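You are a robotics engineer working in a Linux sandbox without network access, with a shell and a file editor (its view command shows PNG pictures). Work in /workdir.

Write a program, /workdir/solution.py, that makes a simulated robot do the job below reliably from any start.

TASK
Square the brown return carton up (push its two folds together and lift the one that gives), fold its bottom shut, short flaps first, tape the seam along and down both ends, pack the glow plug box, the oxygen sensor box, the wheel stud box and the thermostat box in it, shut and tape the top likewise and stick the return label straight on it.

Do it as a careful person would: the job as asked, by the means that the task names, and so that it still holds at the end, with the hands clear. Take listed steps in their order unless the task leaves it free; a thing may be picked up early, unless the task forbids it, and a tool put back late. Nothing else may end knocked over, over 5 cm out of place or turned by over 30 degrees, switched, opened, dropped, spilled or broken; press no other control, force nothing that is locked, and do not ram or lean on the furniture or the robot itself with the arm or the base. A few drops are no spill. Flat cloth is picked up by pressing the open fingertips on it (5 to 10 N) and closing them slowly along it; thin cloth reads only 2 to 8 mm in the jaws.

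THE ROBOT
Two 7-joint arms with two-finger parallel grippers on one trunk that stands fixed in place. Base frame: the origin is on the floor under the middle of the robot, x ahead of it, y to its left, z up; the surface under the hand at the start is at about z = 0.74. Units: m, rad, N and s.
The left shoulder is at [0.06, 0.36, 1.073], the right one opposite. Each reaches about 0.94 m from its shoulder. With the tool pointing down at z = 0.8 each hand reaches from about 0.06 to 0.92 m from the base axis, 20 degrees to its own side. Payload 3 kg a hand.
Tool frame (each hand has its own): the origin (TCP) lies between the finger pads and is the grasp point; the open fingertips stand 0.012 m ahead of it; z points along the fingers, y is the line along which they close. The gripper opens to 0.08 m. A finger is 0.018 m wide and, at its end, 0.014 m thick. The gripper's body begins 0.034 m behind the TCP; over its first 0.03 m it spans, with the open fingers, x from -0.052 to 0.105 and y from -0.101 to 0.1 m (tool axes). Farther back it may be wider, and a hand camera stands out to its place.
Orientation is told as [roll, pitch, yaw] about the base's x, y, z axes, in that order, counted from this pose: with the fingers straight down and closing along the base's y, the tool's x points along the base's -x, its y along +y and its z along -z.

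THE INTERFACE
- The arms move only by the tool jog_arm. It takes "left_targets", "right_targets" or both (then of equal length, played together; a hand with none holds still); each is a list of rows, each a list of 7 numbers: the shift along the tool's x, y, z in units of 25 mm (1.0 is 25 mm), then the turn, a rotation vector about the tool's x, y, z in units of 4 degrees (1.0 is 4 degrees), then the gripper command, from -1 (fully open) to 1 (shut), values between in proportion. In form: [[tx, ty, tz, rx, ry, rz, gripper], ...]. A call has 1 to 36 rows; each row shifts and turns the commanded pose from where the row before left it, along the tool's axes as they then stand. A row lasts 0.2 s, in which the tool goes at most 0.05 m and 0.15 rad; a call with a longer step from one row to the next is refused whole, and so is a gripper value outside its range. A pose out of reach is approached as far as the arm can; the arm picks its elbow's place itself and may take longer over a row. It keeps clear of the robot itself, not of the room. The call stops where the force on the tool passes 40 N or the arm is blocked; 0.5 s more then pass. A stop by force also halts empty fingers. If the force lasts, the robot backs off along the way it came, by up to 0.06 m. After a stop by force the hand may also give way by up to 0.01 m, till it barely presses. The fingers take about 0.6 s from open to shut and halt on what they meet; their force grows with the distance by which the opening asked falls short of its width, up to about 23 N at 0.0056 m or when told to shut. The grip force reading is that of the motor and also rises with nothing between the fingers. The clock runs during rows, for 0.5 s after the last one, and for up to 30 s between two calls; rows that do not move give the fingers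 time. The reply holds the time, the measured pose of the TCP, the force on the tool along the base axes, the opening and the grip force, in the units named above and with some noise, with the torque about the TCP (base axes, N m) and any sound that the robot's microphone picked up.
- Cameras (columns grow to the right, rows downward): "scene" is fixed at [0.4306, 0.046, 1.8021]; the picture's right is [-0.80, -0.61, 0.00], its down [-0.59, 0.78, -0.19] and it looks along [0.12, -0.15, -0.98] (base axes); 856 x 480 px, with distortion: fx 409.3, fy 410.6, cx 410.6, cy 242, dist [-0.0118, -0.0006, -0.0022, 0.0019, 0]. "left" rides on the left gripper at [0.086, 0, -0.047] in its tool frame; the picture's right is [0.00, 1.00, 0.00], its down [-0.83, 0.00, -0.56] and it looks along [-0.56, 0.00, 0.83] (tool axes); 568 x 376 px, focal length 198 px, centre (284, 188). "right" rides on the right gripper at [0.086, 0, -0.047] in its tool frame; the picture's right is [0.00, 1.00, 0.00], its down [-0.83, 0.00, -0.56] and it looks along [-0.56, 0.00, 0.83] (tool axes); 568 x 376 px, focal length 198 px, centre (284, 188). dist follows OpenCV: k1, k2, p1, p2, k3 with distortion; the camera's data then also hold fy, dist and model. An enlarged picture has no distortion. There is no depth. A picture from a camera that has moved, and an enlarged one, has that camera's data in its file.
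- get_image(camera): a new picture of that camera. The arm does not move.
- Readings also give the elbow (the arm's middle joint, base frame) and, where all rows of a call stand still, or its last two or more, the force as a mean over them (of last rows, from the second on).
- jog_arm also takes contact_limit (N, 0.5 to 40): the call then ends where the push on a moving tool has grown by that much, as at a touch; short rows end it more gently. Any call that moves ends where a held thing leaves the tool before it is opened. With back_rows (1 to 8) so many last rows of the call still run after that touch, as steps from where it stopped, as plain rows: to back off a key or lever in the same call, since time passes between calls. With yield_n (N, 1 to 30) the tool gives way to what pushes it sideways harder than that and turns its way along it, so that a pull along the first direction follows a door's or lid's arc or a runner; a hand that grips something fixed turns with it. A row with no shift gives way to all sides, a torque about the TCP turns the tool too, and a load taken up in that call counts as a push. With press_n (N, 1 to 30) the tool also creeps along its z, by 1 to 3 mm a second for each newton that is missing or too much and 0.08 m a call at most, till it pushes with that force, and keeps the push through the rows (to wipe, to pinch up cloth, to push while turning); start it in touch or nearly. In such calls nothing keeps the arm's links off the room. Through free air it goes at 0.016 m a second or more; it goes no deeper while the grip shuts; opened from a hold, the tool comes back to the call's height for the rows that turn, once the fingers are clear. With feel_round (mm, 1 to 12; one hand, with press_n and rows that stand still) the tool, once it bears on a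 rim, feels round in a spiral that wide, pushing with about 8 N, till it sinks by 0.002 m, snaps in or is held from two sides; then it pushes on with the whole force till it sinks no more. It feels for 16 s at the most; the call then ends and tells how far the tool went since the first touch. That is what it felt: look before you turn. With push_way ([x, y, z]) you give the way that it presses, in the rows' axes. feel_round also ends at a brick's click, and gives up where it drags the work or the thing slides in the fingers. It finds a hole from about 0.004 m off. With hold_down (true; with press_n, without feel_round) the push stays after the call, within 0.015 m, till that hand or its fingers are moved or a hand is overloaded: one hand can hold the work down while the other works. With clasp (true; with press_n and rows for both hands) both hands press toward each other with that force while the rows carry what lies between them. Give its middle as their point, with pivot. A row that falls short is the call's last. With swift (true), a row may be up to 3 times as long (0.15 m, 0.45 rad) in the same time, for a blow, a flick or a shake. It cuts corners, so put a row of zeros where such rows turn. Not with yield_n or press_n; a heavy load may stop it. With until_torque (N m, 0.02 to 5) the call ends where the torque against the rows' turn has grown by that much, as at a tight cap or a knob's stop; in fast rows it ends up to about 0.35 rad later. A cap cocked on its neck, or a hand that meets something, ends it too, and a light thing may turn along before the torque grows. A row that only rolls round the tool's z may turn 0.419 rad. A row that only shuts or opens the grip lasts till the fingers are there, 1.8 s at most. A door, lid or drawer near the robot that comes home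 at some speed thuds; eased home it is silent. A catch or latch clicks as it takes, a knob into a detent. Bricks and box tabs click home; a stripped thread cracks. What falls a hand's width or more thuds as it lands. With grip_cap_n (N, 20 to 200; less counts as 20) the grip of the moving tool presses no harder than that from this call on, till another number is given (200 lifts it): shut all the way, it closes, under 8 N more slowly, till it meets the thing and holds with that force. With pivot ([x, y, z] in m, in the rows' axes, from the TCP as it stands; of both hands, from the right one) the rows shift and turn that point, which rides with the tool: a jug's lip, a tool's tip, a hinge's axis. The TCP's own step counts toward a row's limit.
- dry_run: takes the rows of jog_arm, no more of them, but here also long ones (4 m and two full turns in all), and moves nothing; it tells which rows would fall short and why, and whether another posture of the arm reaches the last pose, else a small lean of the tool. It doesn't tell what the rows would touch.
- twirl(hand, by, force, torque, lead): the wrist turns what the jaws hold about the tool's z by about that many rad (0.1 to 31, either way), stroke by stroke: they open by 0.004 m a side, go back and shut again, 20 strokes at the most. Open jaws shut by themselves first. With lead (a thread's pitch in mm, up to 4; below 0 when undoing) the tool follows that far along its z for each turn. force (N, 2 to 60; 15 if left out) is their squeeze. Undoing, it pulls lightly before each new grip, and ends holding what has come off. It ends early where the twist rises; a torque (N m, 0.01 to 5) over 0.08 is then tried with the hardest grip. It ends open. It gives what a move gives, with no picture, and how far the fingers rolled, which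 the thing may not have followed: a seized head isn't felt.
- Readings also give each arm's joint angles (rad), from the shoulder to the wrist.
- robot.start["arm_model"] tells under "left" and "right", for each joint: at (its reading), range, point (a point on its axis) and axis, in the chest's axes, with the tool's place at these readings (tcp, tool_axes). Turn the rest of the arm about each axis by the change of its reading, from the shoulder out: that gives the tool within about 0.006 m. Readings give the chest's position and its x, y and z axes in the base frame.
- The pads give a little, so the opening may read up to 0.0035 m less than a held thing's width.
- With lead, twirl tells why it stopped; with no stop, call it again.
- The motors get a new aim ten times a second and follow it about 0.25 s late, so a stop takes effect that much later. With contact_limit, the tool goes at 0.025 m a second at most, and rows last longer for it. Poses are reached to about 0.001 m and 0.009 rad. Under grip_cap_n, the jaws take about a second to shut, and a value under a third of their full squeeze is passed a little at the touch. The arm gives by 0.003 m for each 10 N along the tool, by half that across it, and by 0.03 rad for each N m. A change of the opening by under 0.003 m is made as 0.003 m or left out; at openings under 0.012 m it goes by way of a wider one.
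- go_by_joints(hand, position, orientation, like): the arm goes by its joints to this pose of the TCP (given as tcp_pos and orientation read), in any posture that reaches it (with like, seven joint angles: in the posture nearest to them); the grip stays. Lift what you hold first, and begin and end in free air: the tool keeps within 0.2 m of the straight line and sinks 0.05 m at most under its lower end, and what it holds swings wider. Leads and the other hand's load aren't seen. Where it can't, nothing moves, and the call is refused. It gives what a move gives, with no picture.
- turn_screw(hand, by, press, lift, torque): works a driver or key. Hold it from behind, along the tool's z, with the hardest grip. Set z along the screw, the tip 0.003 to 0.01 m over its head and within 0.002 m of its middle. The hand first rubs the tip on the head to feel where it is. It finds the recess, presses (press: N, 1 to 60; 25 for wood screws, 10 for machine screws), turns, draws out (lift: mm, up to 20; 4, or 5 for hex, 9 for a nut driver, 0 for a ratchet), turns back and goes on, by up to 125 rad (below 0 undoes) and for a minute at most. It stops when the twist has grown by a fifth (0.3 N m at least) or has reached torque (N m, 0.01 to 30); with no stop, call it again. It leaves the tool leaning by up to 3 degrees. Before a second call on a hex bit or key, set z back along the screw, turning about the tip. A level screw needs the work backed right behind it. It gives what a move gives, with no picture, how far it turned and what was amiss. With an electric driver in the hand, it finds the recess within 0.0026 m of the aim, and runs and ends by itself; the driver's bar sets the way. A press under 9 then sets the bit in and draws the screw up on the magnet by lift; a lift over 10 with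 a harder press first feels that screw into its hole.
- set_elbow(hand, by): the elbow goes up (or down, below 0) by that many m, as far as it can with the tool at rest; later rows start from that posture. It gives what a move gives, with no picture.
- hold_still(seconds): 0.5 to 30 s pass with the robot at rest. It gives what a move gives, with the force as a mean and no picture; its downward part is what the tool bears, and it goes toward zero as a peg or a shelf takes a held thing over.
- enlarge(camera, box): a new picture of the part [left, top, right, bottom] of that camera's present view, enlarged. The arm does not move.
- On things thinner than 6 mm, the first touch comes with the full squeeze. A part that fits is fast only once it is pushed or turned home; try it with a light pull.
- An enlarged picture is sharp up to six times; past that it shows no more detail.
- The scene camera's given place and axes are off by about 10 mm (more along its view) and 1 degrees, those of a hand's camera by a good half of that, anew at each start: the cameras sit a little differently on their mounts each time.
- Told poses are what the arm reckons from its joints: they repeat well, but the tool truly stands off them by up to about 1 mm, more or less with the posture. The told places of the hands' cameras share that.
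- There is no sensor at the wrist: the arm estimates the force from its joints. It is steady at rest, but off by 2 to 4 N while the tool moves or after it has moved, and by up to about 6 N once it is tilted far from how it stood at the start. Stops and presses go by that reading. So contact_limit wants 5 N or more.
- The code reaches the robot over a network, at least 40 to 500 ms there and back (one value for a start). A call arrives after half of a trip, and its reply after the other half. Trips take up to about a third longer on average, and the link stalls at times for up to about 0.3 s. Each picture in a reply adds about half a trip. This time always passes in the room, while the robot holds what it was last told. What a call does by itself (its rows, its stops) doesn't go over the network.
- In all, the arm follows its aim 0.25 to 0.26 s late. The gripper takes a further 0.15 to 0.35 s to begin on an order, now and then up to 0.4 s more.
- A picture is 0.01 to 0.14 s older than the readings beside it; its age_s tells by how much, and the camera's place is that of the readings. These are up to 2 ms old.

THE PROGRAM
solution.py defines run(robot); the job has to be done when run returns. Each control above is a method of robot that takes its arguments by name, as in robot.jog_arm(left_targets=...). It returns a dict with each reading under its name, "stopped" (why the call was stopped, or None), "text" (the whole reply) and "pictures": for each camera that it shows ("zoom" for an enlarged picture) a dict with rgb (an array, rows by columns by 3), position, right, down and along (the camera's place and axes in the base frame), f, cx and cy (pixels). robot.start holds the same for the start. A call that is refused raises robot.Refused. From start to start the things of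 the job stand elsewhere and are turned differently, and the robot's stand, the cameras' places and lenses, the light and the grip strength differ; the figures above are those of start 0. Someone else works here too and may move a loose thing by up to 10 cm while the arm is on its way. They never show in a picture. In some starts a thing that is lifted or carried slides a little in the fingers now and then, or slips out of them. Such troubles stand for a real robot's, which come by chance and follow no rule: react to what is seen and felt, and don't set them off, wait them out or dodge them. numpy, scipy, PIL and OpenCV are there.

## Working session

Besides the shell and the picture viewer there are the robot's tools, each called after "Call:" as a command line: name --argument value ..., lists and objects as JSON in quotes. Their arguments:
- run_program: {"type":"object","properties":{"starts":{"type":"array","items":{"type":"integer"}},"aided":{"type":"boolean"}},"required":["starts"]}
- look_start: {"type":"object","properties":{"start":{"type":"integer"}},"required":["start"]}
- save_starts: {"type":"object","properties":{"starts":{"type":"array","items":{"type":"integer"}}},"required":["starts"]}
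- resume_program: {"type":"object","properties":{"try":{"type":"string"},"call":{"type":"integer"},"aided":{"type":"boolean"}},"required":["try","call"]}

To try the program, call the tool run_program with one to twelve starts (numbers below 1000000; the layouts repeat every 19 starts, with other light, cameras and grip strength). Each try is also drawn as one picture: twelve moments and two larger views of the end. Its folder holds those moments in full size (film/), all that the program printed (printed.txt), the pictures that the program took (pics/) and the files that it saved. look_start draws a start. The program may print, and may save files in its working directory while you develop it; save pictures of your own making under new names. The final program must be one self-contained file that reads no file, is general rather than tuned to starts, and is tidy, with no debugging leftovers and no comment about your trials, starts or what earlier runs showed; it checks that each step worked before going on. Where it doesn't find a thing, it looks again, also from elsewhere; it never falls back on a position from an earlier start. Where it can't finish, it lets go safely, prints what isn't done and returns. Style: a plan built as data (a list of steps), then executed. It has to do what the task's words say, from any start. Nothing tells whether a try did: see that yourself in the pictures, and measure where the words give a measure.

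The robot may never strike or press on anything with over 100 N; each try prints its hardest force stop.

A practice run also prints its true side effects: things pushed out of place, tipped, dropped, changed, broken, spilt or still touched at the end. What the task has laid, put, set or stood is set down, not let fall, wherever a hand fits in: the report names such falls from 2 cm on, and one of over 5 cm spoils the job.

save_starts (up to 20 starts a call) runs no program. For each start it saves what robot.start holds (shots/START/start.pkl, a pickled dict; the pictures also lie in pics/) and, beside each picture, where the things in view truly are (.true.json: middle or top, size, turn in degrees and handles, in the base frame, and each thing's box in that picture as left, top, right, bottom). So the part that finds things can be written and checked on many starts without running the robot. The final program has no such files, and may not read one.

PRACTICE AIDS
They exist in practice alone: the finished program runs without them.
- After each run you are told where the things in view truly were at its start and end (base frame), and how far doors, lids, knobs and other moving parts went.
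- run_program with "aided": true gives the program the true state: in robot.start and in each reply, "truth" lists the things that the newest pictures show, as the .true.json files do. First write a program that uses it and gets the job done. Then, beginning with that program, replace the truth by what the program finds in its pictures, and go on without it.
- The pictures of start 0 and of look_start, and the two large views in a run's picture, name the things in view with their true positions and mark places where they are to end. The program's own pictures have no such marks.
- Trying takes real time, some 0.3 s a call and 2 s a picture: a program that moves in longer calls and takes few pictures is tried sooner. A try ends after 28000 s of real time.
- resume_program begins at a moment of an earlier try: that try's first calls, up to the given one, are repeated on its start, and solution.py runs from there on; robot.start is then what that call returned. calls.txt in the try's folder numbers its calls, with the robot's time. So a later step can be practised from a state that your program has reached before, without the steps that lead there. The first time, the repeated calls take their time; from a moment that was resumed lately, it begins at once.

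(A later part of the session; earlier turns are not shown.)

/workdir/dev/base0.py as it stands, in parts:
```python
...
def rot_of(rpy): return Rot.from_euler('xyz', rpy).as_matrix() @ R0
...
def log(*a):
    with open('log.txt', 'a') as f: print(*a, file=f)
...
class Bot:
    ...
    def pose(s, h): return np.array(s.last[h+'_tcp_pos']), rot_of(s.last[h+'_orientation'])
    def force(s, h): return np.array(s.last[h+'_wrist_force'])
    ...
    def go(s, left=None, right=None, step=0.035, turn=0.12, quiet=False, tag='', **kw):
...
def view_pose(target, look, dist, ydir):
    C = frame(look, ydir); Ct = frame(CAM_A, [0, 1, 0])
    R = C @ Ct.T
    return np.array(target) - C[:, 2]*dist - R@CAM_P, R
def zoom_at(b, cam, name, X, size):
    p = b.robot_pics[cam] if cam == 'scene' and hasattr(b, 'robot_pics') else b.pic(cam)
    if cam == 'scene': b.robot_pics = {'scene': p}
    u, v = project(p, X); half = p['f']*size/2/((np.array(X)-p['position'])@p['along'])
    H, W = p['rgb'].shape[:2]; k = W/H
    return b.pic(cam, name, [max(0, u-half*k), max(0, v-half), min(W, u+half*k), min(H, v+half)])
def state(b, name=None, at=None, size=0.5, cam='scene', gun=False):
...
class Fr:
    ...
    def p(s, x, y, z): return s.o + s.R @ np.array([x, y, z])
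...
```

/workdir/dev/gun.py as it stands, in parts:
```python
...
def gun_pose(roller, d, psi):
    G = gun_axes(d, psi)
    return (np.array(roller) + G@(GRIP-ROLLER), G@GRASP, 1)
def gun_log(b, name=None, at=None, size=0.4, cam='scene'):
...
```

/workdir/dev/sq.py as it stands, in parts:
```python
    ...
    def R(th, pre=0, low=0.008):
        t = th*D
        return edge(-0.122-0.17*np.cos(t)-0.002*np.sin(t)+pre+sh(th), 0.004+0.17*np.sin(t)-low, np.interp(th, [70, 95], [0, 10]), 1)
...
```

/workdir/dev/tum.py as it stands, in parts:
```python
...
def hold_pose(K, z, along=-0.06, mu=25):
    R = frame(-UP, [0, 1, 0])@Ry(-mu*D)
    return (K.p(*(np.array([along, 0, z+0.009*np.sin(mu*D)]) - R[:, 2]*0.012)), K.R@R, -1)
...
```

View /workdir/view/a.png

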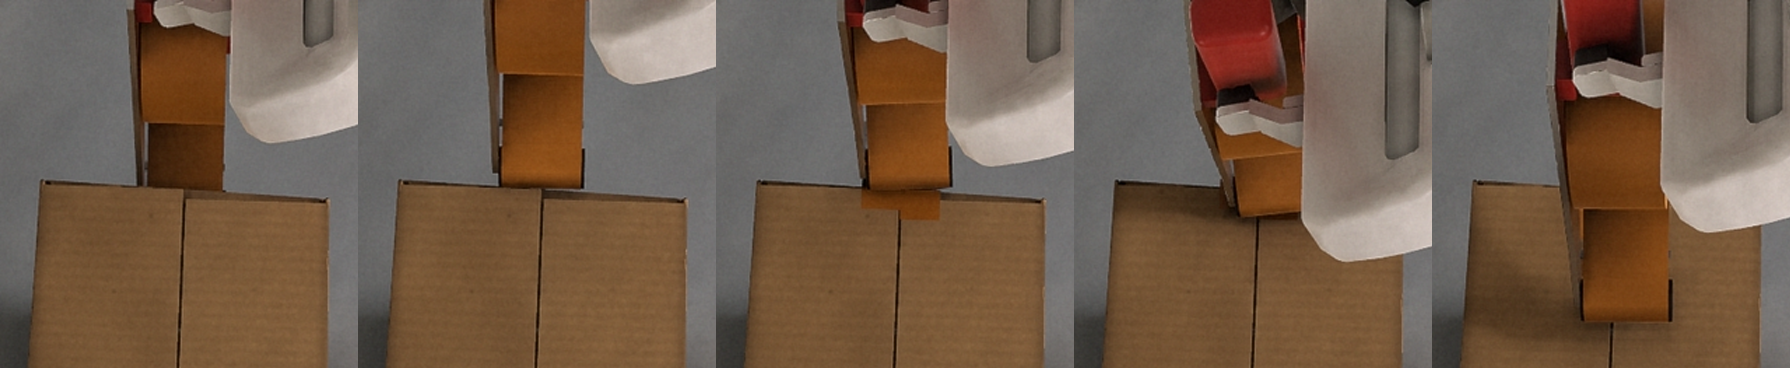

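View /workdir/runs/024_start12/film.png

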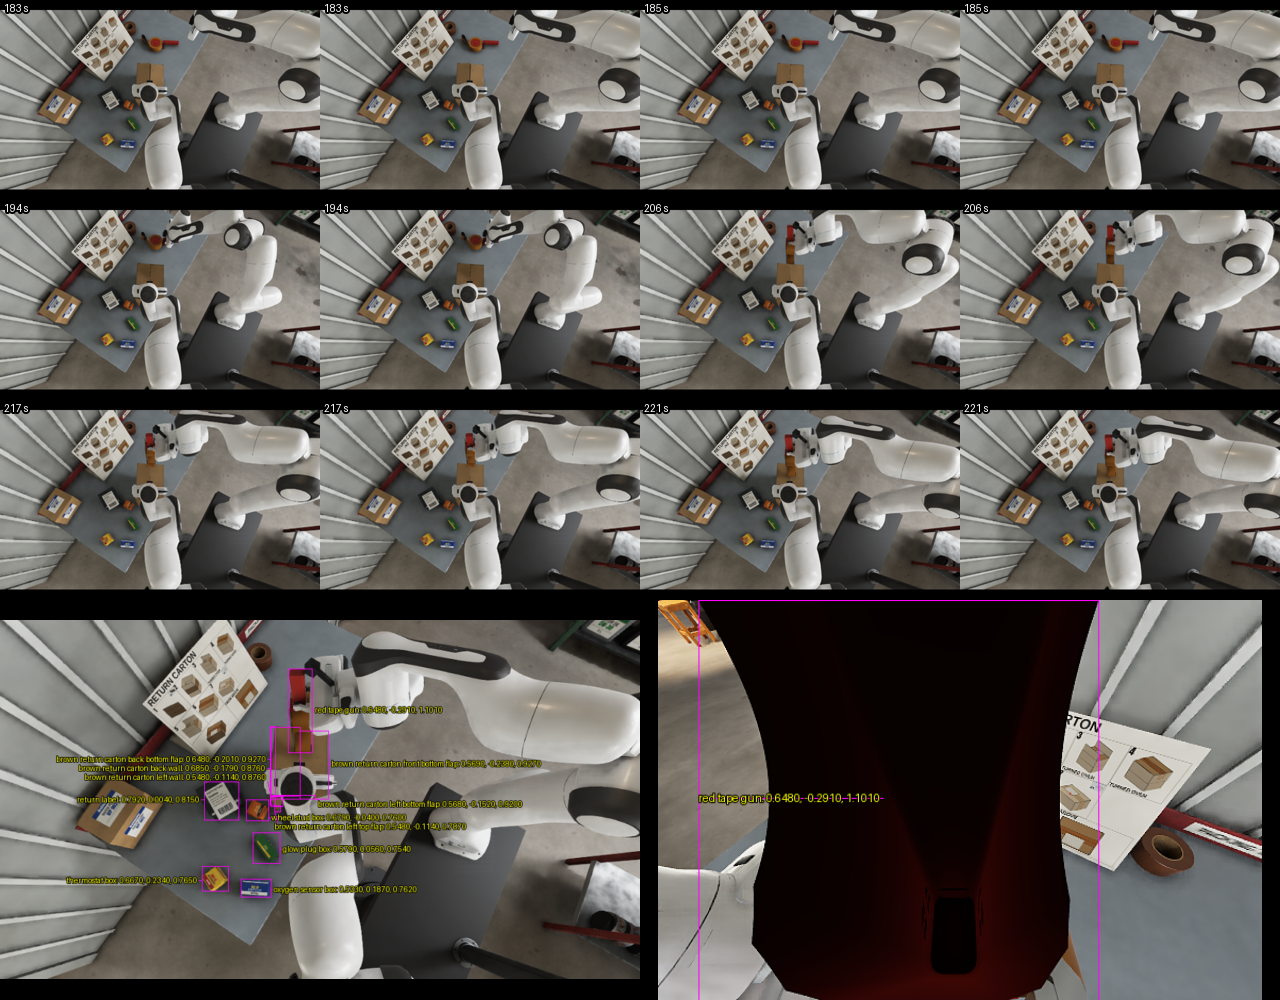

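```bash
cd /workdir/dev; cat >> gun.py <<'EOF'
def gstep(b, K, x, z, psi=0, y=0.0, tag='', step=0.008, **kw):
    b.go(right=gun_pose(K.p(x, y, z), -K.R[:, 0], psi), step=step, turn=0.06, quiet=True, **kw)
    L = b.last; p, R = b.pose('right')
    F = K.R.T@(b.force('right')-getattr(b, 'F0', 0)); T = K.R.T@(np.array(L['right_ft_torque'])-getattr(b, 'T0', 0))
    e = K.R.T@(p-b.cmd['right'][0])*1000; a = K.R.T@Rot.from_matrix(R@b.cmd['right'][1].T).as_rotvec()/D
    extra = [l for l in L['text'].split('\n') if l.startswith(('heard', 'stopped')) or 'reach' in l]
    log(f"#{b.n} {tag} x={x*1000:.0f} z={z*1000:.0f} psi={psi} F={np.round(F,1).tolist()} Ty={T[1]:.2f} e={np.round(e,1).tolist()} ay={a[1]:.1f} gap={L['right_finger_gap']} {extra or ''}".replace(', ', ','))
    return F
def tare(b): b.F0 = b.force('right'); b.T0 = np.array(b.last['right_ft_torque'])
EOF
cat > e9.py <<'EOF'
def run(robot):
    b = Bot(robot); b.grip['left'] = -1
    K = Fr([0.609, -0.220], -60*D); z0 = 0.1865; at = K.p(0.05, 0, z0); top = z0+0.002+0.012
    gstep(b, K, 0.16, top+0.03, step=0.02); gstep(b, K, 0.105, top+0.03, step=0.02); gstep(b, K, 0.105, top+0.008); tare(b)
    for dz in (0.003, 0, -0.002, -0.004, -0.006):
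        if gstep(b, K, 0.105, top+dz, step=0.003)[2] > 7: break
    gun_log(b, 'a1', at, 0.3)
    for x in (0.10, 0.09, 0.08, 0.07, 0.06, 0.05, 0.04, 0.03):
        gstep(b, K, x, top+dz, step=0.005)
    gun_log(b, 'a2', at, 0.3)
    for up in (0.002, 0.01, 0.02, 0.04, 0.07):
        gstep(b, K, 0.03, top+up, step=0.005)
    gun_log(b, 'a3', at, 0.3)
    for x in (0.08, 0.14, 0.22):
        gstep(b, K, x, top+up, step=0.015); gun_log(b, f'x{x}', at, 0.4)
    b.cmd['left'] = b.pose('left')
    b.go(left=hold_pose(K, z0+0.03), step=0.01); gun_log(b, 'a4', at, 0.4)
    b.go(left=view_pose(K.p(0.08, 0, z0), K.R@[0.3, -0.8, -0.6], 0.25, K.R@[1, 0, 0])); gun_log(b, 'a5', cam='left')
EOF
cat base0.py sq.py tum.py fold.py gun.py e9.py > ../solution.py; sed -n 108,114p ../runs/024_start12/calls.txt
```

```text
108 194.0 s enlarge
109 196.8 s jog_arm
110 203.8 s jog_arm
111 203.9 s enlarge
112 205.6 s jog_arm
113 207.4 s jog_arm
114 208.4 s jog_arm
```

Call:
resume_program --try "024_start12" --call 112 --aided true

```text
start 12: the program ran to its end; ended at 239 s after 35 calls; force stops 0; side effects: pr gun is still touched; picture: runs/025_start12/film.png
truly, at the start (base frame, m): brown return carton middle [0.596, -0.26, 0.742], turned -98.0 degrees; glow plug box middle [0.579, 0.056, 0.754], turned -21.0 degrees; brown return carton inside top [0.552, -0.253, 0.828], turned -98.0 degrees; oxygen sensor box middle [0.533, 0.187, 0.762], turned 28.0 degrees; wheel stud box middle [0.679, -0.04, 0.76], turned 98.0 degrees; thermostat box middle [0.667, 0.234, 0.765], turned -20.0 degrees; return label middle [0.792, 0.004, 0.815], turned -116.0 degrees; brown return carton left wall middle [0.601, -0.225, 0.749], turned to 2.0 degrees (shut 90.0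, open 0.0); brown return carton left bottom flap middle [0.512, -0.212, 0.749], turned to 0.0 degrees (shut 90.0, open 0.0); brown return carton front bottom flap middle [0.503, -0.246, 0.742], turned to 0.0 degrees (shut 90.0, open 0.0); brown return carton back wall middle [0.571, -0.428, 0.752], turned to 178.0 degrees (shut 90.0, open 0.0); brown return carton back bottom flap middle [0.479, -0.414, 0.752], turned to 0.0 degrees (shut 90.0, open 0.0); brown return carton left top flap middle [0.69, -0.238, 0.749], turned to 0.0 degrees (shut 90.0, open 0.0); brown return carton front top flap middle [0.689, -0.274, 0.742], turned to 0.0 degrees (shut 90.0, open 0.0); brown return carton back top flap middle [0.664, -0.442, 0.752], turned to 0.0 degrees (shut 90.0, open 0.0); label feeder middle [0.815, -0.007, 0.777], turned -116.0 degrees
truly, at the end (base frame, m): brown return carton middle [0.53, -0.259, 0.876], turned -60.0 degrees; glow plug box middle [0.579, 0.056, 0.754], turned -21.0 degrees; brown return carton inside top [0.606, -0.216, 0.921], turned -60.0 degrees; oxygen sensor box middle [0.533, 0.187, 0.762], turned 28.0 degrees; wheel stud box middle [0.679, -0.04, 0.76], turned 98.0 degrees; thermostat box middle [0.667, 0.234, 0.765], turned -20.0 degrees; return label middle [0.792, 0.004, 0.815], turned -116.0 degrees; red tape gun middle [0.746, -0.455, 1.153], turned 164.0 degrees; brown return carton back bottom flap middle [0.647, -0.201, 0.927], turned to 90.5 degrees (shut 90.0, open 0.0); brown return carton right bottom flap middle [0.648, -0.287, 0.917], turned to 98.6 degrees (shut 90.0, open 0.0); brown return carton back wall middle [0.684, -0.179, 0.876], turned to 92.3 degrees (shut 90.0, open 0.0); brown return carton front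 bottom flap middle [0.568, -0.238, 0.927], turned to 90.4 degrees (shut 90.0, open 0.0); brown return carton left bottom flap middle [0.567, -0.152, 0.92], turned to 94.9 degrees (shut 90.0, open 0.0); brown return carton right wall middle [0.668, -0.325, 0.876], turned to 87.7 degrees (shut 90.0, open 0.0); brown return carton left wall middle [0.547, -0.113, 0.876], turned to 87.7 degrees (shut 90.0, open 0.0); brown return carton back top flap middle [0.684, -0.179, 0.783], turned to 0.6 degrees (shut 90.0, open 0.0)
truly, parts that move: brown return carton left wall turns from 90 (shut) to 0 (open) degrees: 2 at the start, 2 to 87.7 on the way, 87.7 at the end; brown return carton left bottom flap turns from 90 (shut) to 0 (open) degrees: 0 at the start, 0 to 94.9 on the way, 94.9 at the end; brown return carton front bottom flap turns from 90 (shut) to 0 (open) degrees: 0 at the start, 0 to 90.4 on the way, 90.4 at the end; brown return carton back wall turns from 90 (shut) to 0 (open) degrees: 178 at the start, 92.3 to 178 on the way, 92.3 at the end; brown return carton back bottom flap turns from 90 (shut) to 0 (open) degrees: 0 at the start, 0 to 90.5 on the way, 90.5 at the end; brown return carton left top flap turns from 90 (shut) to 0 (open) degrees: 0 at the start, 0 to 0 on the way, 0 at the end; brown return carton front top flap turns from 90 (shut) to 0 (open) degrees: 0 at the start, 0 to 1.2 on the way, 1.2 at the end; brown return carton back top flap turns from 90 (shut) to 0 (open) degrees: 0 at the start, 0 to 0.6 on the way, 0.6 at the end
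```

```bash
cd /workdir; ./dev/L | cut -c1-200 | sed 's/ root=.*//' ; ./dev/M 4 480 a1 a2 a3 x0.08 x0.14 x0.22 a4 a5
```

```text
#1  x=160 z=230 psi=0 F=[-4.8,0.6,-7.6] Ty=-0.10 e=[-0.0,-0.7,1.3] ay=-0.0 gap=0.0221 
#2  x=105 z=230 psi=0 F=[-4.7,1.8,-7.4] Ty=-0.02 e=[0.3,-0.6,0.4] ay=0.0 gap=0.0221 
#3  x=105 z=209 psi=0 F=[-3.4,0.6,-5.5] Ty=0.05 e=[0.2,-0.6,0.7] ay=0.1 gap=0.0221 
#4  x=105 z=204 psi=0 F=[-1.1,1.1,-2.1] Ty=-0.12 e=[-0.1,-0.5,0.8] ay=0.0 gap=0.0221 
#5  x=105 z=200 psi=0 F=[-1.0,1.5,-2.4] Ty=0.14 e=[1.0,-0.6,1.2] ay=0.0 gap=0.0221 
#6  x=105 z=198 psi=0 F=[-0.2,1.5,-1.2] Ty=0.07 e=[0.7,-0.5,1.1] ay=0.0 gap=0.0221 
#7  x=105 z=196 psi=0 F=[0.7,1.7,6.4] Ty=0.14 e=[0.6,-0.6,3.0] ay=0.1 gap=0.0221 ['heard: rip']
#8  x=105 z=194 psi=0 F=[0.9,1.7,9.1] Ty=0.22 e=[0.9,-0.6,5.0] ay=0.1 gap=0.0221 
#10   S a1 bbf=90.5 bw=92.3 fbf=90.4 ftf=1.2 lbf=94.9 ltf=0 lw=87.7 rbf=98.6
      gun in tool: centre [-47.0, 17.0, 17.0] handle [41.0, -0.0, -15.0] foot [0.927, 1.235]
#11  x=100 z=194 psi=0 F=[1.2,0.8,10.9] Ty=0.06 e=[0.9,-0.6,4.9] ay=0.2 gap=0.0221 
#12  x=90 z=194 psi=0 F=[2.4,0.9,11.2] Ty=0.24 e=[0.7,-0.9,4.9] ay=0.2 gap=0.0221 ['heard: rip']
#13  x=80 z=194 psi=0 F=[0.5,-0.4,9.5] Ty=0.22 e=[1.2,-0.3,4.8] ay=0.1 gap=0.0221 
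#14  x=70 z=194 psi=0 F=[1.7,1.2,10.4] Ty=0.02 e=[1.3,-0.5,5.1] ay=0.1 gap=0.0221 ['heard: rip']
#15  x=60 z=194 psi=0 F=[1.5,0.3,11.5] Ty=0.01 e=[1.2,-0.6,4.9] ay=0.1 gap=0.0221 
#16  x=50 z=194 psi=0 F=[1.3,1.4,11.9] Ty=0.14 e=[1.2,-0.8,5.1] ay=0.1 gap=0.0221 ['heard: rip']
#17  x=40 z=194 psi=0 F=[0.8,0.4,11.5] Ty=0.06 e=[0.9,-0.7,5.0] ay=0.2 gap=0.0221 
#18  x=30 z=194 psi=0 F=[1.4,0.9,8.7] Ty=0.05 e=[1.6,-1.0,5.1] ay=0.1 gap=0.0221 ['heard: rip']
#19   S a2 bbf=90.5 bw=92.3 fbf=90.4 ftf=1.2 lbf=94.9 ltf=0 lw=87.7 rbf=98.6
      gun in tool: centre [-47.0, 17.0, 17.0] handle [41.0, -0.0, -15.0] foot [0.928, 1.235]
#20  x=30 z=202 psi=0 F=[-0.5,-0.2,-0.9] Ty=-0.09 e=[0.6,-0.9,0.7] ay=0.0 gap=0.0221 
#21  x=30 z=211 psi=0 F=[-1.9,2.0,-2.0] Ty=0.13 e=[1.1,-0.4,1.0] ay=-0.0 gap=0.0221 
#22  x=30 z=220 psi=0 F=[-0.9,1.4,-1.1] Ty=-0.19 e=[0.5,-0.5,1.1] ay=-0.0 gap=0.0221 
#23  x=30 z=241 psi=0 F=[1.7,0.7,-1.8] Ty=0.18 e=[1.2,-0.5,1.2] ay=0.0 gap=0.0221 
#24  x=30 z=270 psi=0 F=[1.0,-0.0,-1.1] Ty=0.10 e=[0.8,-0.4,1.3] ay=0.0 gap=0.0221 
#25   S a3 bbf=90.5 bw=92.3 fbf=90.4 ftf=1.2 lbf=94.9 ltf=0 lw=87.7 rbf=98.6
      gun in tool: centre [-46.0, 17.0, 17.0] handle [41.0, 0.0, -15.0] foot [1.0, 1.307]
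#26  x=80 z=270 psi=0 F=[-2.0,-0.5,-1.1] Ty=0.05 e=[1.0,-0.5,1.1] ay=-0.0 gap=0.0221 
#27   S x0.08 bbf=90.5 bw=92.3 fbf=90.4 ftf=1.2 lbf=94.9 ltf=0 lw=87.7 rbf=98.6
      gun in tool: centre [-47.0, 17.0, 17.0] handle [41.0, -1.0, -15.0] foot [1.0, 1.307]
#28  x=140 z=270 psi=0 F=[-0.1,1.2,-0.5] Ty=-0.07 e=[1.3,-0.8,1.5] ay=-0.0 gap=0.0221 ['heard: snap']
#29   S x0.14 bbf=90.5 bw=92.3 fbf=90.4 ftf=1.2 lbf=94.9 ltf=0 lw=87.7 rbf=98.6
      gun in tool: centre [-47.0, 17.0, 17.0] handle [41.0, 0.0, -14.0] foot [1.0, 1.307]
#30  x=220 z=270 psi=0 F=[0.3,1.3,-3.9] Ty=-0.10 e=[1.1,-0.8,1.2] ay=-0.0 gap=0.0221 
#31   S x0.22 bbf=90.5 bw=92.3 fbf=90.4 ftf=1.2 lbf=94.9 ltf=0 lw=87.7 rbf=98.6
      gun in tool: centre [-46.0, 17.0, 17.0] handle [41.0, -0.0, -15.0] foot [1.0, 1.308]
#32  l e=[-0.2,0.7,-8.2] a=0.3 F=[1.1,-0.8,-1.2] gap=0.0799
#33   S a4 bbf=90.5 bw=92.3 fbf=90.4 lbf=94.9 ltf=0 lw=87.7 rbf=98.6
      gun in tool: centre [-47.0, 16.0, 17.0] handle [42.0, -1.0, -15.0] foot [1.0, 1.307]
#34  l e=[-28.3,7.7,-25.1] a=15.0 F=[0.2,-0.9,-1.1] gap=0.0799
   ! left hand out of reach, approached as far as the arm can: row 10 (row 10: the arm is stretched; short by 0.006 m and 0.035 rad)
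#35   S a5 bbf=90.5 btf=0.6 bw=92.3 fbf=90.4 lbf=94.9 lw=87.7 rbf=98.6
      gun in tool: centre [-47.0, 17.0, 16.0] handle [41.0, 0.0, -15.0] foot [1.0, 1.307]
```

View /workdir/view/a.png

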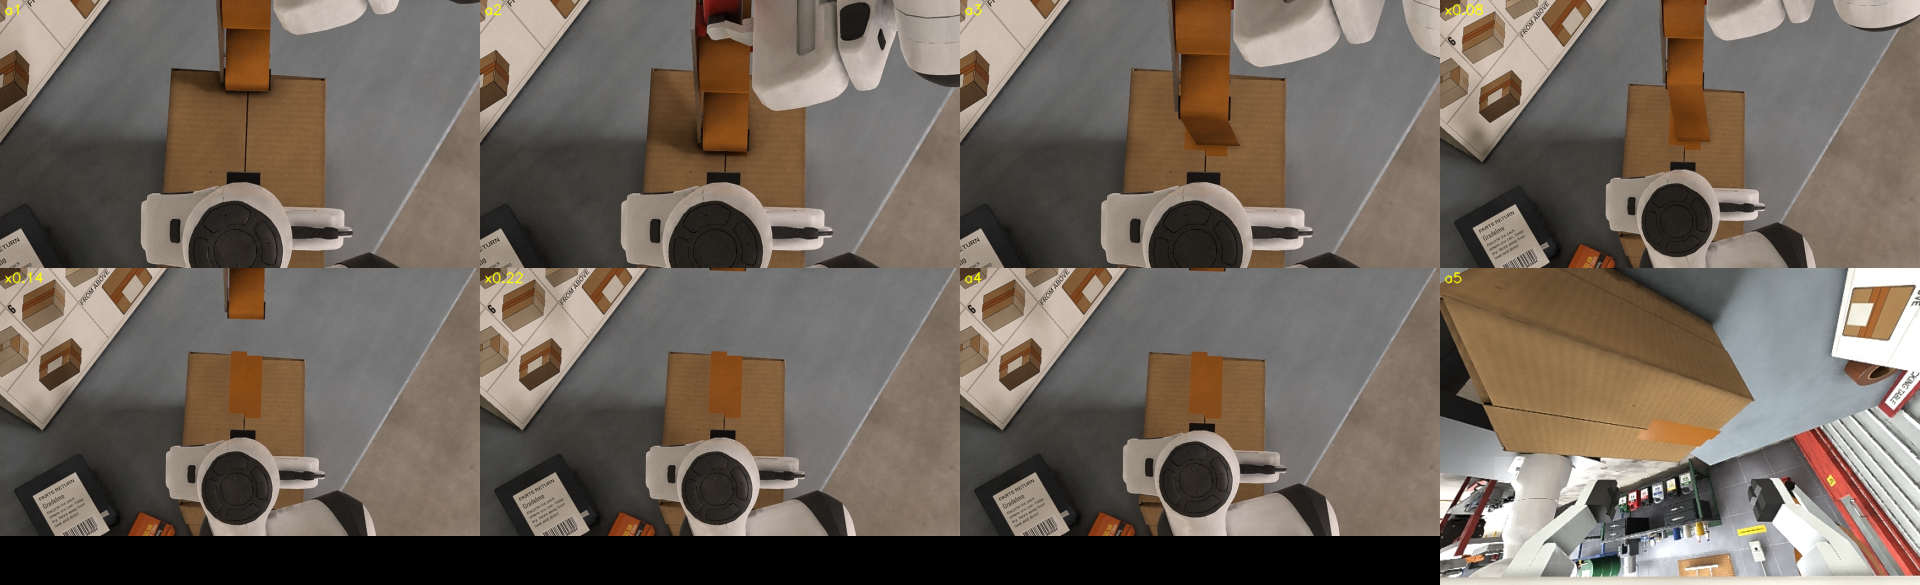

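```bash
cd /workdir/dev
cat > e10.py <<'EOF'
def run(robot):
    b = Bot(robot); b.grip['left'] = -1
    K = Fr([0.608, -0.220], -60*D); z0 = 0.1865; at = K.p(0.0, 0, z0); top = 0.1985
    b.go(left=[(b.cmd['left'][0]+[0, 0, 0.08], None), ([0.45, 0.35, 1.1], rot_of([0, 0, 0]))], quiet=True)
    gstep(b, K, 0.005, top+0.03, 10, step=0.02); gstep(b, K, 0.005, top+0.004, 10); tare(b)
    log('threshold')
    for dz in (0.002, 0.001, 0, -0.0005, -0.001, -0.0015, -0.002, -0.003):
        gstep(b, K, 0.005, top+dz, 10, step=0.003)
        if 'rip' in b.last['text']: break
    log('cut')
    gstep(b, K, -0.005, top+0.012, 10)
    for x, z, psi in ((-0.005, 0.02, -10), (-0.005, 0.03, -30), (-0.02, 0.03, -40), (-0.035, 0.035, -50), (-0.05, 0.04, -55), (-0.07, 0.04, -55), (-0.1, 0.04, -55), (-0.13, 0.04, -55)):
        gstep(b, K, x, top+z, psi)
        if 'snap' in b.last['text']: break
    zoom_at(b, 'scene', 'a1', at, 0.4)
    log('offset')
    gstep(b, K, -0.04, top+0.04, 10, step=0.02)
    gstep(b, K, -0.04, top+0.004, 10, y=0.03); gstep(b, K, -0.04, top-0.003, 10, y=0.03, step=0.003)
    for y in (0.025, 0.02, 0.016, 0.012, 0.008):
        gstep(b, K, -0.04, top+0.002, 10, y=y); gstep(b, K, -0.04, top-0.003, 10, y=y, tag=f'y{y}', step=0.003)
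        if 'rip' in b.last['text']: break
    log('lean')
    gstep(b, K, -0.08, top+0.01, 10); gstep(b, K, -0.08, top+0.004, 60)
    for psi in (60, 45, 30):
        gstep(b, K, -0.08, top+0.004, psi)
        for dz in (-0.002, -0.005, -0.008):
            gstep(b, K, -0.08, top+dz, psi, step=0.003)
            if 'rip' in b.last['text']: break
        else: continue
        break
    gstep(b, K, -0.08, top+0.03, 10)
    for z in (0.06, 0.08, 0.10, 0.12, 0.14):
        gstep(b, K, -0.08, top+z, 0)
        if 'snap' in b.last['text']: break
    gstep(b, K, 0.2, top+0.05, 0, step=0.03); zoom_at(b, 'scene', 'a2', at, 0.35)
    log('wall')
    b.go(left=[hold_pose(K, z0+0.15), hold_pose(K, z0+0.02)], quiet=True); b.go(left=hold_pose(K, z0-0.003), step=0.005, tag='hold')
    for psi in (0, -30, -55):
        gstep(b, K, 0.15, z0-0.03, psi, step=0.02); tare(b)
        for x in (0.136, 0.133, 0.130, 0.127):
            gstep(b, K, x, z0-0.03, psi, step=0.003)
            if 'rip' in b.last['text'] or b.last['right_finger_gap'] > 0.0228: break
        if 'rip' in b.last['text']: break
        gstep(b, K, 0.15, z0-0.03, psi)
    for dz in (0.04, 0.05, 0.06, 0.07, 0.08, 0.09, 0.02, 0.01):
        gstep(b, K, x, z0-dz, psi, step=0.005)
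    gstep(b, K, 0.16, z0-0.01, psi)
    state(b, 'a3', at, 0.35)
EOF
cat base0.py sq.py tum.py fold.py gun.py e10.py > ../solution.py; tail -3 ../runs/025_start12/calls.txt
```

```text
145 236.0 s enlarge
146 238.7 s jog_arm
147 238.8 s get_image
```

Call:
resume_program --try "025_start12" --call 144 --aided true

```text
start 12: the program ran to its end; ended at 312 s after 44 calls; force stops 0; side effects: pr carton back bottom is still touched; pr carton front bottom is still touched; pr gun is still touched; picture: runs/026_start12/film.png
truly, at the start (base frame, m): brown return carton middle [0.596, -0.26, 0.742], turned -98.0 degrees; glow plug box middle [0.579, 0.056, 0.754], turned -21.0 degrees; brown return carton inside top [0.552, -0.253, 0.828], turned -98.0 degrees; oxygen sensor box middle [0.533, 0.187, 0.762], turned 28.0 degrees; wheel stud box middle [0.679, -0.04, 0.76], turned 98.0 degrees; thermostat box middle [0.667, 0.234, 0.765], turned -20.0 degrees; return label middle [0.792, 0.004, 0.815], turned -116.0 degrees; brown return carton left wall middle [0.601, -0.225, 0.749], turned to 2.0 degrees (shut 90.0, open 0.0); brown return carton left bottom flap middle [0.512, -0.212, 0.749], turned to 0.0 degrees (shut 90.0, open 0.0); brown return carton front bottom flap middle [0.503, -0.246, 0.742], turned to 0.0 degrees (shut 90.0, open 0.0); brown return carton back wall middle [0.571, -0.428, 0.752], turned to 178.0 degrees (shut 90.0, open 0.0); brown return carton back bottom flap middle [0.479, -0.414, 0.752], turned to 0.0 degrees (shut 90.0, open 0.0); brown return carton left top flap middle [0.69, -0.238, 0.749], turned to 0.0 degrees (shut 90.0, open 0.0); brown return carton front top flap middle [0.689, -0.274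, 0.742], turned to 0.0 degrees (shut 90.0, open 0.0); brown return carton back top flap middle [0.664, -0.442, 0.752], turned to 0.0 degrees (shut 90.0, open 0.0); label feeder middle [0.815, -0.007, 0.777], turned -116.0 degrees
truly, at the end (base frame, m): brown return carton middle [0.531, -0.259, 0.876], turned -60.0 degrees; glow plug box middle [0.579, 0.056, 0.754], turned -21.0 degrees; brown return carton inside top [0.607, -0.216, 0.921], turned -60.0 degrees; oxygen sensor box middle [0.533, 0.187, 0.762], turned 28.0 degrees; wheel stud box middle [0.679, -0.04, 0.76], turned 98.0 degrees; thermostat box middle [0.667, 0.234, 0.765], turned -20.0 degrees; return label middle [0.792, 0.004, 0.815], turned -116.0 degrees; brown return carton left bottom flap middle [0.568, -0.151, 0.92], turned to 94.9 degrees (shut 90.0, open 0.0); brown return carton front bottom flap middle [0.569, -0.238, 0.927], turned to 90.4 degrees (shut 90.0, open 0.0); red tape gun middle [0.715, -0.402, 1.059], turned -174.0 degrees; brown return carton back bottom flap middle [0.648, -0.2, 0.927], turned to 90.4 degrees (shut 90.0, open 0.0); brown return carton left wall middle [0.548, -0.113, 0.876], turned to 87.7 degrees (shut 90.0, open 0.0); brown return carton back wall middle [0.685, -0.179, 0.876], turned to 92.3 degrees (shut 90.0, open 0.0); brown return carton right bottom flap middle [0.649, -0.287, 0.917], turned to 98.6 degrees (shut 90.0, open 0.0); brown return carton left top flap middle [0.548, -0.113, 0.787], turned to 0.0 degrees (shut 90.0, open 0.0); brown return carton back top flap middle [0.685, -0.179, 0.783], turned to 1.1 degrees (shut 90.0, open 0.0)
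truly, parts that move: brown return carton left wall turns from 90 (shut) to 0 (open) degrees: 2 at the start, 2 to 87.7 on the way, 87.7 at the end; brown return carton left bottom flap turns from 90 (shut) to 0 (open) degrees: 0 at the start, 0 to 94.9 on the way, 94.9 at the end; brown return carton front bottom flap turns from 90 (shut) to 0 (open) degrees: 0 at the start, 0 to 90.4 on the way, 90.4 at the end; brown return carton back wall turns from 90 (shut) to 0 (open) degrees: 178 at the start, 92.3 to 178 on the way, 92.3 at the end; brown return carton back bottom flap turns from 90 (shut) to 0 (open) degrees: 0 at the start, 0 to 90.5 on the way, 90.4 at the end; brown return carton left top flap turns from 90 (shut) to 0 (open) degrees: 0 at the start, 0 to 0 on the way, 0 at the end; brown return carton front top flap turns from 90 (shut) to 0 (open) degrees: 0 at the start, 0 to 0.9 on the way, 0.8 at the end; brown return carton back top flap turns from 90 (shut) to 0 (open) degrees: 0 at the start, 0 to 1.1 on the way, 1.1 at the end
```

```bash
cd /workdir; ./dev/L | cut -c1-200 | sed 's/ root=.*//' ; ./dev/M 3 600 a1 a2 a3
```

```text
#2  x=5 z=228 psi=10 F=[-3.3,2.3,-7.0] Ty=0.10 e=[-0.2,-0.7,0.3] ay=0.3 gap=0.0221 
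#3  x=5 z=202 psi=10 F=[-3.3,1.9,-6.0] Ty=0.07 e=[0.2,-0.5,0.9] ay=0.3 gap=0.0221 
threshold
#4  x=5 z=200 psi=10 F=[0.3,-1.1,-0.8] Ty=-0.04 e=[-0.0,-0.2,0.6] ay=0.2 gap=0.0221 
cut
#5  x=-5 z=211 psi=10 F=[-0.2,-1.4,-1.2] Ty=-0.11 e=[-0.1,-0.5,0.3] ay=0.2 gap=0.0221 
#6  x=-5 z=218 psi=-10 F=[-0.7,-0.2,-0.9] Ty=0.09 e=[-0.5,-0.0,0.1] ay=-0.1 gap=0.0221 
#7  x=-5 z=228 psi=-30 F=[-1.3,0.9,0.4] Ty=-0.15 e=[0.1,-0.4,0.2] ay=-0.1 gap=0.0221 
#8  x=-20 z=228 psi=-40 F=[-0.1,0.2,0.1] Ty=-0.31 e=[0.2,0.1,0.2] ay=0.0 gap=0.0221 
#9  x=-35 z=234 psi=-50 F=[-0.4,0.8,-1.5] Ty=-0.06 e=[-0.5,0.1,0.3] ay=0.1 gap=0.0221 
#10  x=-50 z=239 psi=-55 F=[-0.6,-0.3,-0.1] Ty=-0.28 e=[-0.5,0.5,0.4] ay=0.3 gap=0.0221 
#11  x=-70 z=239 psi=-55 F=[-0.1,-0.1,-1.0] Ty=-0.03 e=[0.4,-0.2,0.2] ay=0.2 gap=0.0221 
#12  x=-100 z=239 psi=-55 F=[-0.3,-0.9,-2.3] Ty=-0.05 e=[-0.4,-0.2,-0.1] ay=0.2 gap=0.0221 
#13  x=-130 z=239 psi=-55 F=[-1.7,-0.0,-1.8] Ty=-0.19 e=[0.5,-0.0,0.6] ay=0.2 gap=0.0221 
offset
#16  x=-40 z=239 psi=10 F=[0.6,-0.7,-1.7] Ty=-0.03 e=[-0.1,-0.9,0.3] ay=0.1 gap=0.0221 
#17  x=-40 z=202 psi=10 F=[1.5,-0.4,-2.2] Ty=0.24 e=[-0.2,-0.7,0.9] ay=0.2 gap=0.0221 
#18  x=-40 z=196 psi=10 F=[0.6,-1.9,10.2] Ty=0.08 e=[0.3,-1.3,4.8] ay=0.1 gap=0.0221 
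#19  x=-40 z=200 psi=10 F=[-1.1,0.1,-0.4] Ty=-0.10 e=[0.4,-1.1,0.5] ay=0.2 gap=0.0221 
#20 y0.025 x=-40 z=196 psi=10 F=[-0.6,-1.6,10.1] Ty=-0.07 e=[-0.2,-0.6,4.8] ay=0.1 gap=0.0221 
lean
#21  x=-80 z=209 psi=10 F=[0.4,-0.6,-0.2] Ty=-0.05 e=[0.4,-1.1,1.2] ay=0.2 gap=0.0221 
#22  x=-80 z=202 psi=60 F=[1.4,-0.1,-1.2] Ty=0.13 e=[0.5,-1.3,0.5] ay=0.7 gap=0.0221 ['heard: rip,rip']
#23  x=-80 z=202 psi=60 F=[1.3,-0.1,-1.2] Ty=0.13 e=[0.5,-1.3,0.8] ay=0.7 gap=0.0221 
#24  x=-80 z=196 psi=60 F=[-0.4,-1.3,7.0] Ty=-0.41 e=[0.3,-1.3,2.8] ay=-0.7 gap=0.0221 
#25  x=-80 z=228 psi=10 F=[0.5,-2.0,1.0] Ty=0.08 e=[0.4,-0.8,0.4] ay=0.1 gap=0.0221 
#26  x=-80 z=258 psi=0 F=[-3.0,0.4,-2.4] Ty=-0.18 e=[0.5,-0.4,0.5] ay=-0.0 gap=0.0221 
#27  x=-80 z=278 psi=0 F=[-0.4,-0.0,0.6] Ty=0.13 e=[0.8,-0.8,1.0] ay=-0.0 gap=0.0221 
#28  x=-80 z=298 psi=0 F=[0.1,0.8,-0.8] Ty=0.06 e=[0.8,-0.4,1.4] ay=-0.0 gap=0.0221 ['heard: snap']
#29  x=200 z=248 psi=0 F=[-0.5,-2.1,-0.2] Ty=0.06 e=[0.8,0.5,1.1] ay=-0.1 gap=0.0221 
wall
#32 hold l e=[-0.4,-1.5,4.3] a=0.5 F=[-1.0,-0.1,7.6] gap=0.0799
#33  x=150 z=156 psi=0 F=[-3.1,0.1,-1.2] Ty=-0.14 e=[0.2,0.6,0.8] ay=0.1 gap=0.0221 
#34  x=136 z=156 psi=0 F=[2.5,-1.0,-1.5] Ty=0.16 e=[0.4,0.7,1.2] ay=0.1 gap=0.0221 
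#35  x=136 z=146 psi=0 F=[2.4,-1.2,-1.2] Ty=0.10 e=[-0.1,0.2,1.0] ay=0.1 gap=0.0221 
#36  x=136 z=136 psi=0 F=[2.4,0.2,1.3] Ty=0.17 e=[0.2,0.5,1.1] ay=0.1 gap=0.0221 
#37  x=136 z=126 psi=0 F=[1.0,-1.0,0.6] Ty=-0.02 e=[0.2,-0.3,1.2] ay=0.1 gap=0.0221 
#38  x=136 z=116 psi=0 F=[2.7,-0.9,0.6] Ty=0.21 e=[0.9,0.5,1.0] ay=0.1 gap=0.0221 
#39  x=136 z=106 psi=0 F=[2.5,-0.1,0.5] Ty=0.09 e=[0.5,0.8,1.6] ay=0.1 gap=0.0221 
#40  x=136 z=96 psi=0 F=[3.2,-1.2,-0.3] Ty=0.14 e=[0.8,0.5,1.2] ay=0.1 gap=0.0221 
#41  x=136 z=166 psi=0 F=[1.4,0.8,0.7] Ty=0.08 e=[0.9,0.1,2.0] ay=0.1 gap=0.0221 
#42  x=136 z=176 psi=0 F=[1.9,0.9,-0.6] Ty=0.16 e=[0.6,0.7,1.1] ay=0.1 gap=0.0221 
#43  x=160 z=176 psi=0 F=[2.5,-0.7,-0.7] Ty=0.05 e=[0.4,0.1,1.0] ay=0.1 gap=0.0221 
#44   S a3 bbf=90.4 btf=1.1 bw=92.3 fbf=90.4 lbf=94.9 ltf=0 lw=87.7 rbf=98.6
```

View /workdir/view/a.png

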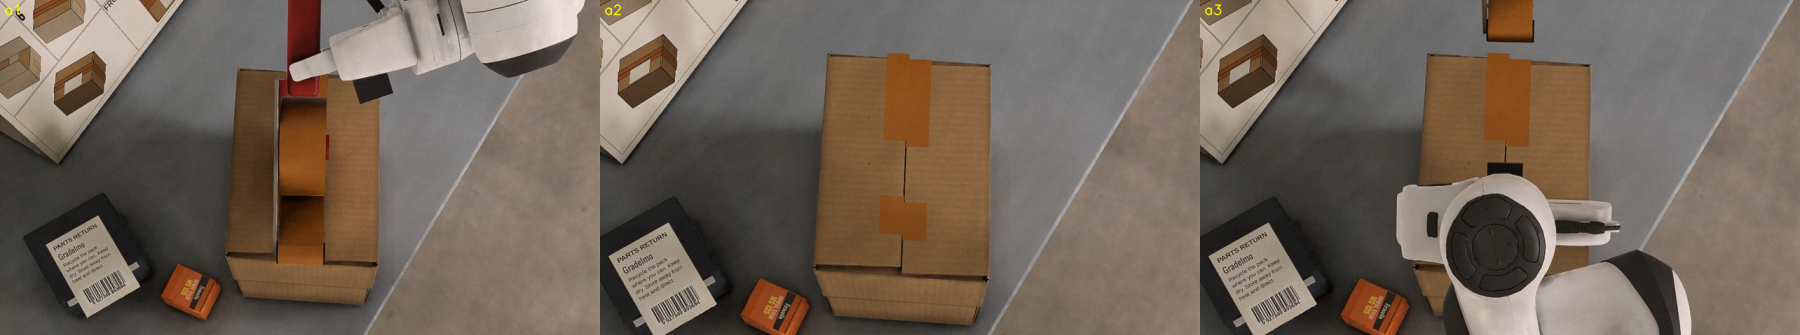

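```bash
cd /workdir/dev; cat >> base0.py <<'EOF'
def heard(b): return ','.join(l[6:].strip() for l in b.last['text'].split('\n') if l.startswith('heard:'))
EOF
sed -i "s/'rip' in b.last\['text'\]/'rip' in heard(b)/g; s/'snap' in b.last\['text'\]/heard(b)/g" e10.py
python3 - <<'EOF'
s=open('e10.py').read()
s=s.replace("gstep(b, K, -0.08, top+0.01, 10); gstep(b, K, -0.08, top+0.004, 60)","gstep(b, K, -0.08, top+0.04, 10); gstep(b, K, -0.09, top+0.04, 75)")
s=s.replace("for psi in (60, 45, 30):\n        gstep(b, K, -0.08, top+0.004, psi)","for psi in (75, 60, 45):\n        gstep(b, K, -0.09, top+0.02, psi); gstep(b, K, -0.09, top+0.004, psi)")
s=s.replace("gstep(b, K, -0.08, top+dz, psi, step=0.003)","gstep(b, K, -0.09, top+dz, psi, step=0.003)")
s=s.replace("gstep(b, K, -0.08, top+0.03, 10)\n","gstep(b, K, -0.09, top+0.04, psi); gstep(b, K, -0.09, top+0.04, 10)\n")
s=s.replace("for dz in (-0.002, -0.005, -0.008):","for dz in (0, -0.002, -0.005, -0.008):")
open('e10.py','w').write(s)
EOF
cat base0.py sq.py tum.py fold.py gun.py e10.py > ../solution.py
```

```text
(no output)
```

Call:
resume_program --try "025_start12" --call 144

```text
start 12: the program ran to its end; ended at 352 s after 76 calls; force stops 0; side effects: pr carton back bottom is still touched; pr carton front bottom is still touched; pr gun is still touched; picture: runs/027_start12/film.png
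truly, at the start (base frame, m): brown return carton middle [0.596, -0.26, 0.742], turned -98.0 degrees; glow plug box middle [0.579, 0.056, 0.754], turned -21.0 degrees; brown return carton inside top [0.552, -0.253, 0.828], turned -98.0 degrees; oxygen sensor box middle [0.533, 0.187, 0.762], turned 28.0 degrees; wheel stud box middle [0.679, -0.04, 0.76], turned 98.0 degrees; thermostat box middle [0.667, 0.234, 0.765], turned -20.0 degrees; return label middle [0.792, 0.004, 0.815], turned -116.0 degrees; brown return carton left wall middle [0.601, -0.225, 0.749], turned to 2.0 degrees (shut 90.0, open 0.0); brown return carton left bottom flap middle [0.512, -0.212, 0.749], turned to 0.0 degrees (shut 90.0, open 0.0); brown return carton front bottom flap middle [0.503, -0.246, 0.742], turned to 0.0 degrees (shut 90.0, open 0.0); brown return carton back wall middle [0.571, -0.428, 0.752], turned to 178.0 degrees (shut 90.0, open 0.0); brown return carton back bottom flap middle [0.479, -0.414, 0.752], turned to 0.0 degrees (shut 90.0, open 0.0); brown return carton left top flap middle [0.69, -0.238, 0.749], turned to 0.0 degrees (shut 90.0, open 0.0); brown return carton front top flap middle [0.689, -0.274, 0.742], turned to 0.0 degrees (shut 90.0, open 0.0); brown return carton back top flap middle [0.664, -0.442, 0.752], turned to 0.0 degrees (shut 90.0, open 0.0); label feeder middle [0.815, -0.007, 0.777], turned -116.0 degrees
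truly, at the end (base frame, m): brown return carton middle [0.531, -0.259, 0.876], turned -60.0 degrees; glow plug box middle [0.579, 0.056, 0.754], turned -21.0 degrees; brown return carton inside top [0.607, -0.216, 0.921], turned -60.0 degrees; oxygen sensor box middle [0.533, 0.187, 0.762], turned 28.0 degrees; wheel stud box middle [0.679, -0.04, 0.76], turned 98.0 degrees; thermostat box middle [0.667, 0.234, 0.765], turned -20.0 degrees; return label middle [0.792, 0.004, 0.815], turned -116.0 degrees; brown return carton left bottom flap middle [0.568, -0.151, 0.92], turned to 94.9 degrees (shut 90.0, open 0.0); brown return carton front bottom flap middle [0.569, -0.238, 0.927], turned to 90.4 degrees (shut 90.0, open 0.0); red tape gun middle [0.754, -0.467, 1.026], turned 121.0 degrees; brown return carton back bottom flap middle [0.648, -0.2, 0.927], turned to 90.4 degrees (shut 90.0, open 0.0); brown return carton left wall middle [0.548, -0.113, 0.876], turned to 87.7 degrees (shut 90.0, open 0.0); brown return carton back wall middle [0.685, -0.178, 0.876], turned to 92.3 degrees (shut 90.0, open 0.0); brown return carton right bottom flap middle [0.649, -0.287, 0.917], turned to 98.6 degrees (shut 90.0, open 0.0); brown return carton left top flap middle [0.548, -0.113, 0.787], turned to 0.0 degrees (shut 90.0, open 0.0); brown return carton back top flap middle [0.685, -0.179, 0.783], turned to 1.1 degrees (shut 90.0, open 0.0)
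truly, parts that move: brown return carton left wall turns from 90 (shut) to 0 (open) degrees: 2 at the start, 2 to 87.7 on the way, 87.7 at the end; brown return carton left bottom flap turns from 90 (shut) to 0 (open) degrees: 0 at the start, 0 to 94.9 on the way, 94.9 at the end; brown return carton front bottom flap turns from 90 (shut) to 0 (open) degrees: 0 at the start, 0 to 90.4 on the way, 90.4 at the end; brown return carton back wall turns from 90 (shut) to 0 (open) degrees: 178 at the start, 92.3 to 178 on the way, 92.3 at the end; brown return carton back bottom flap turns from 90 (shut) to 0 (open) degrees: 0 at the start, 0 to 90.5 on the way, 90.4 at the end; brown return carton left top flap turns from 90 (shut) to 0 (open) degrees: 0 at the start, 0 to 0 on the way, 0 at the end; brown return carton front top flap turns from 90 (shut) to 0 (open) degrees: 0 at the start, 0 to 0.8 on the way, 0.8 at the end; brown return carton back top flap turns from 90 (shut) to 0 (open) degrees: 0 at the start, 0 to 1.1 on the way, 1.1 at the end
```

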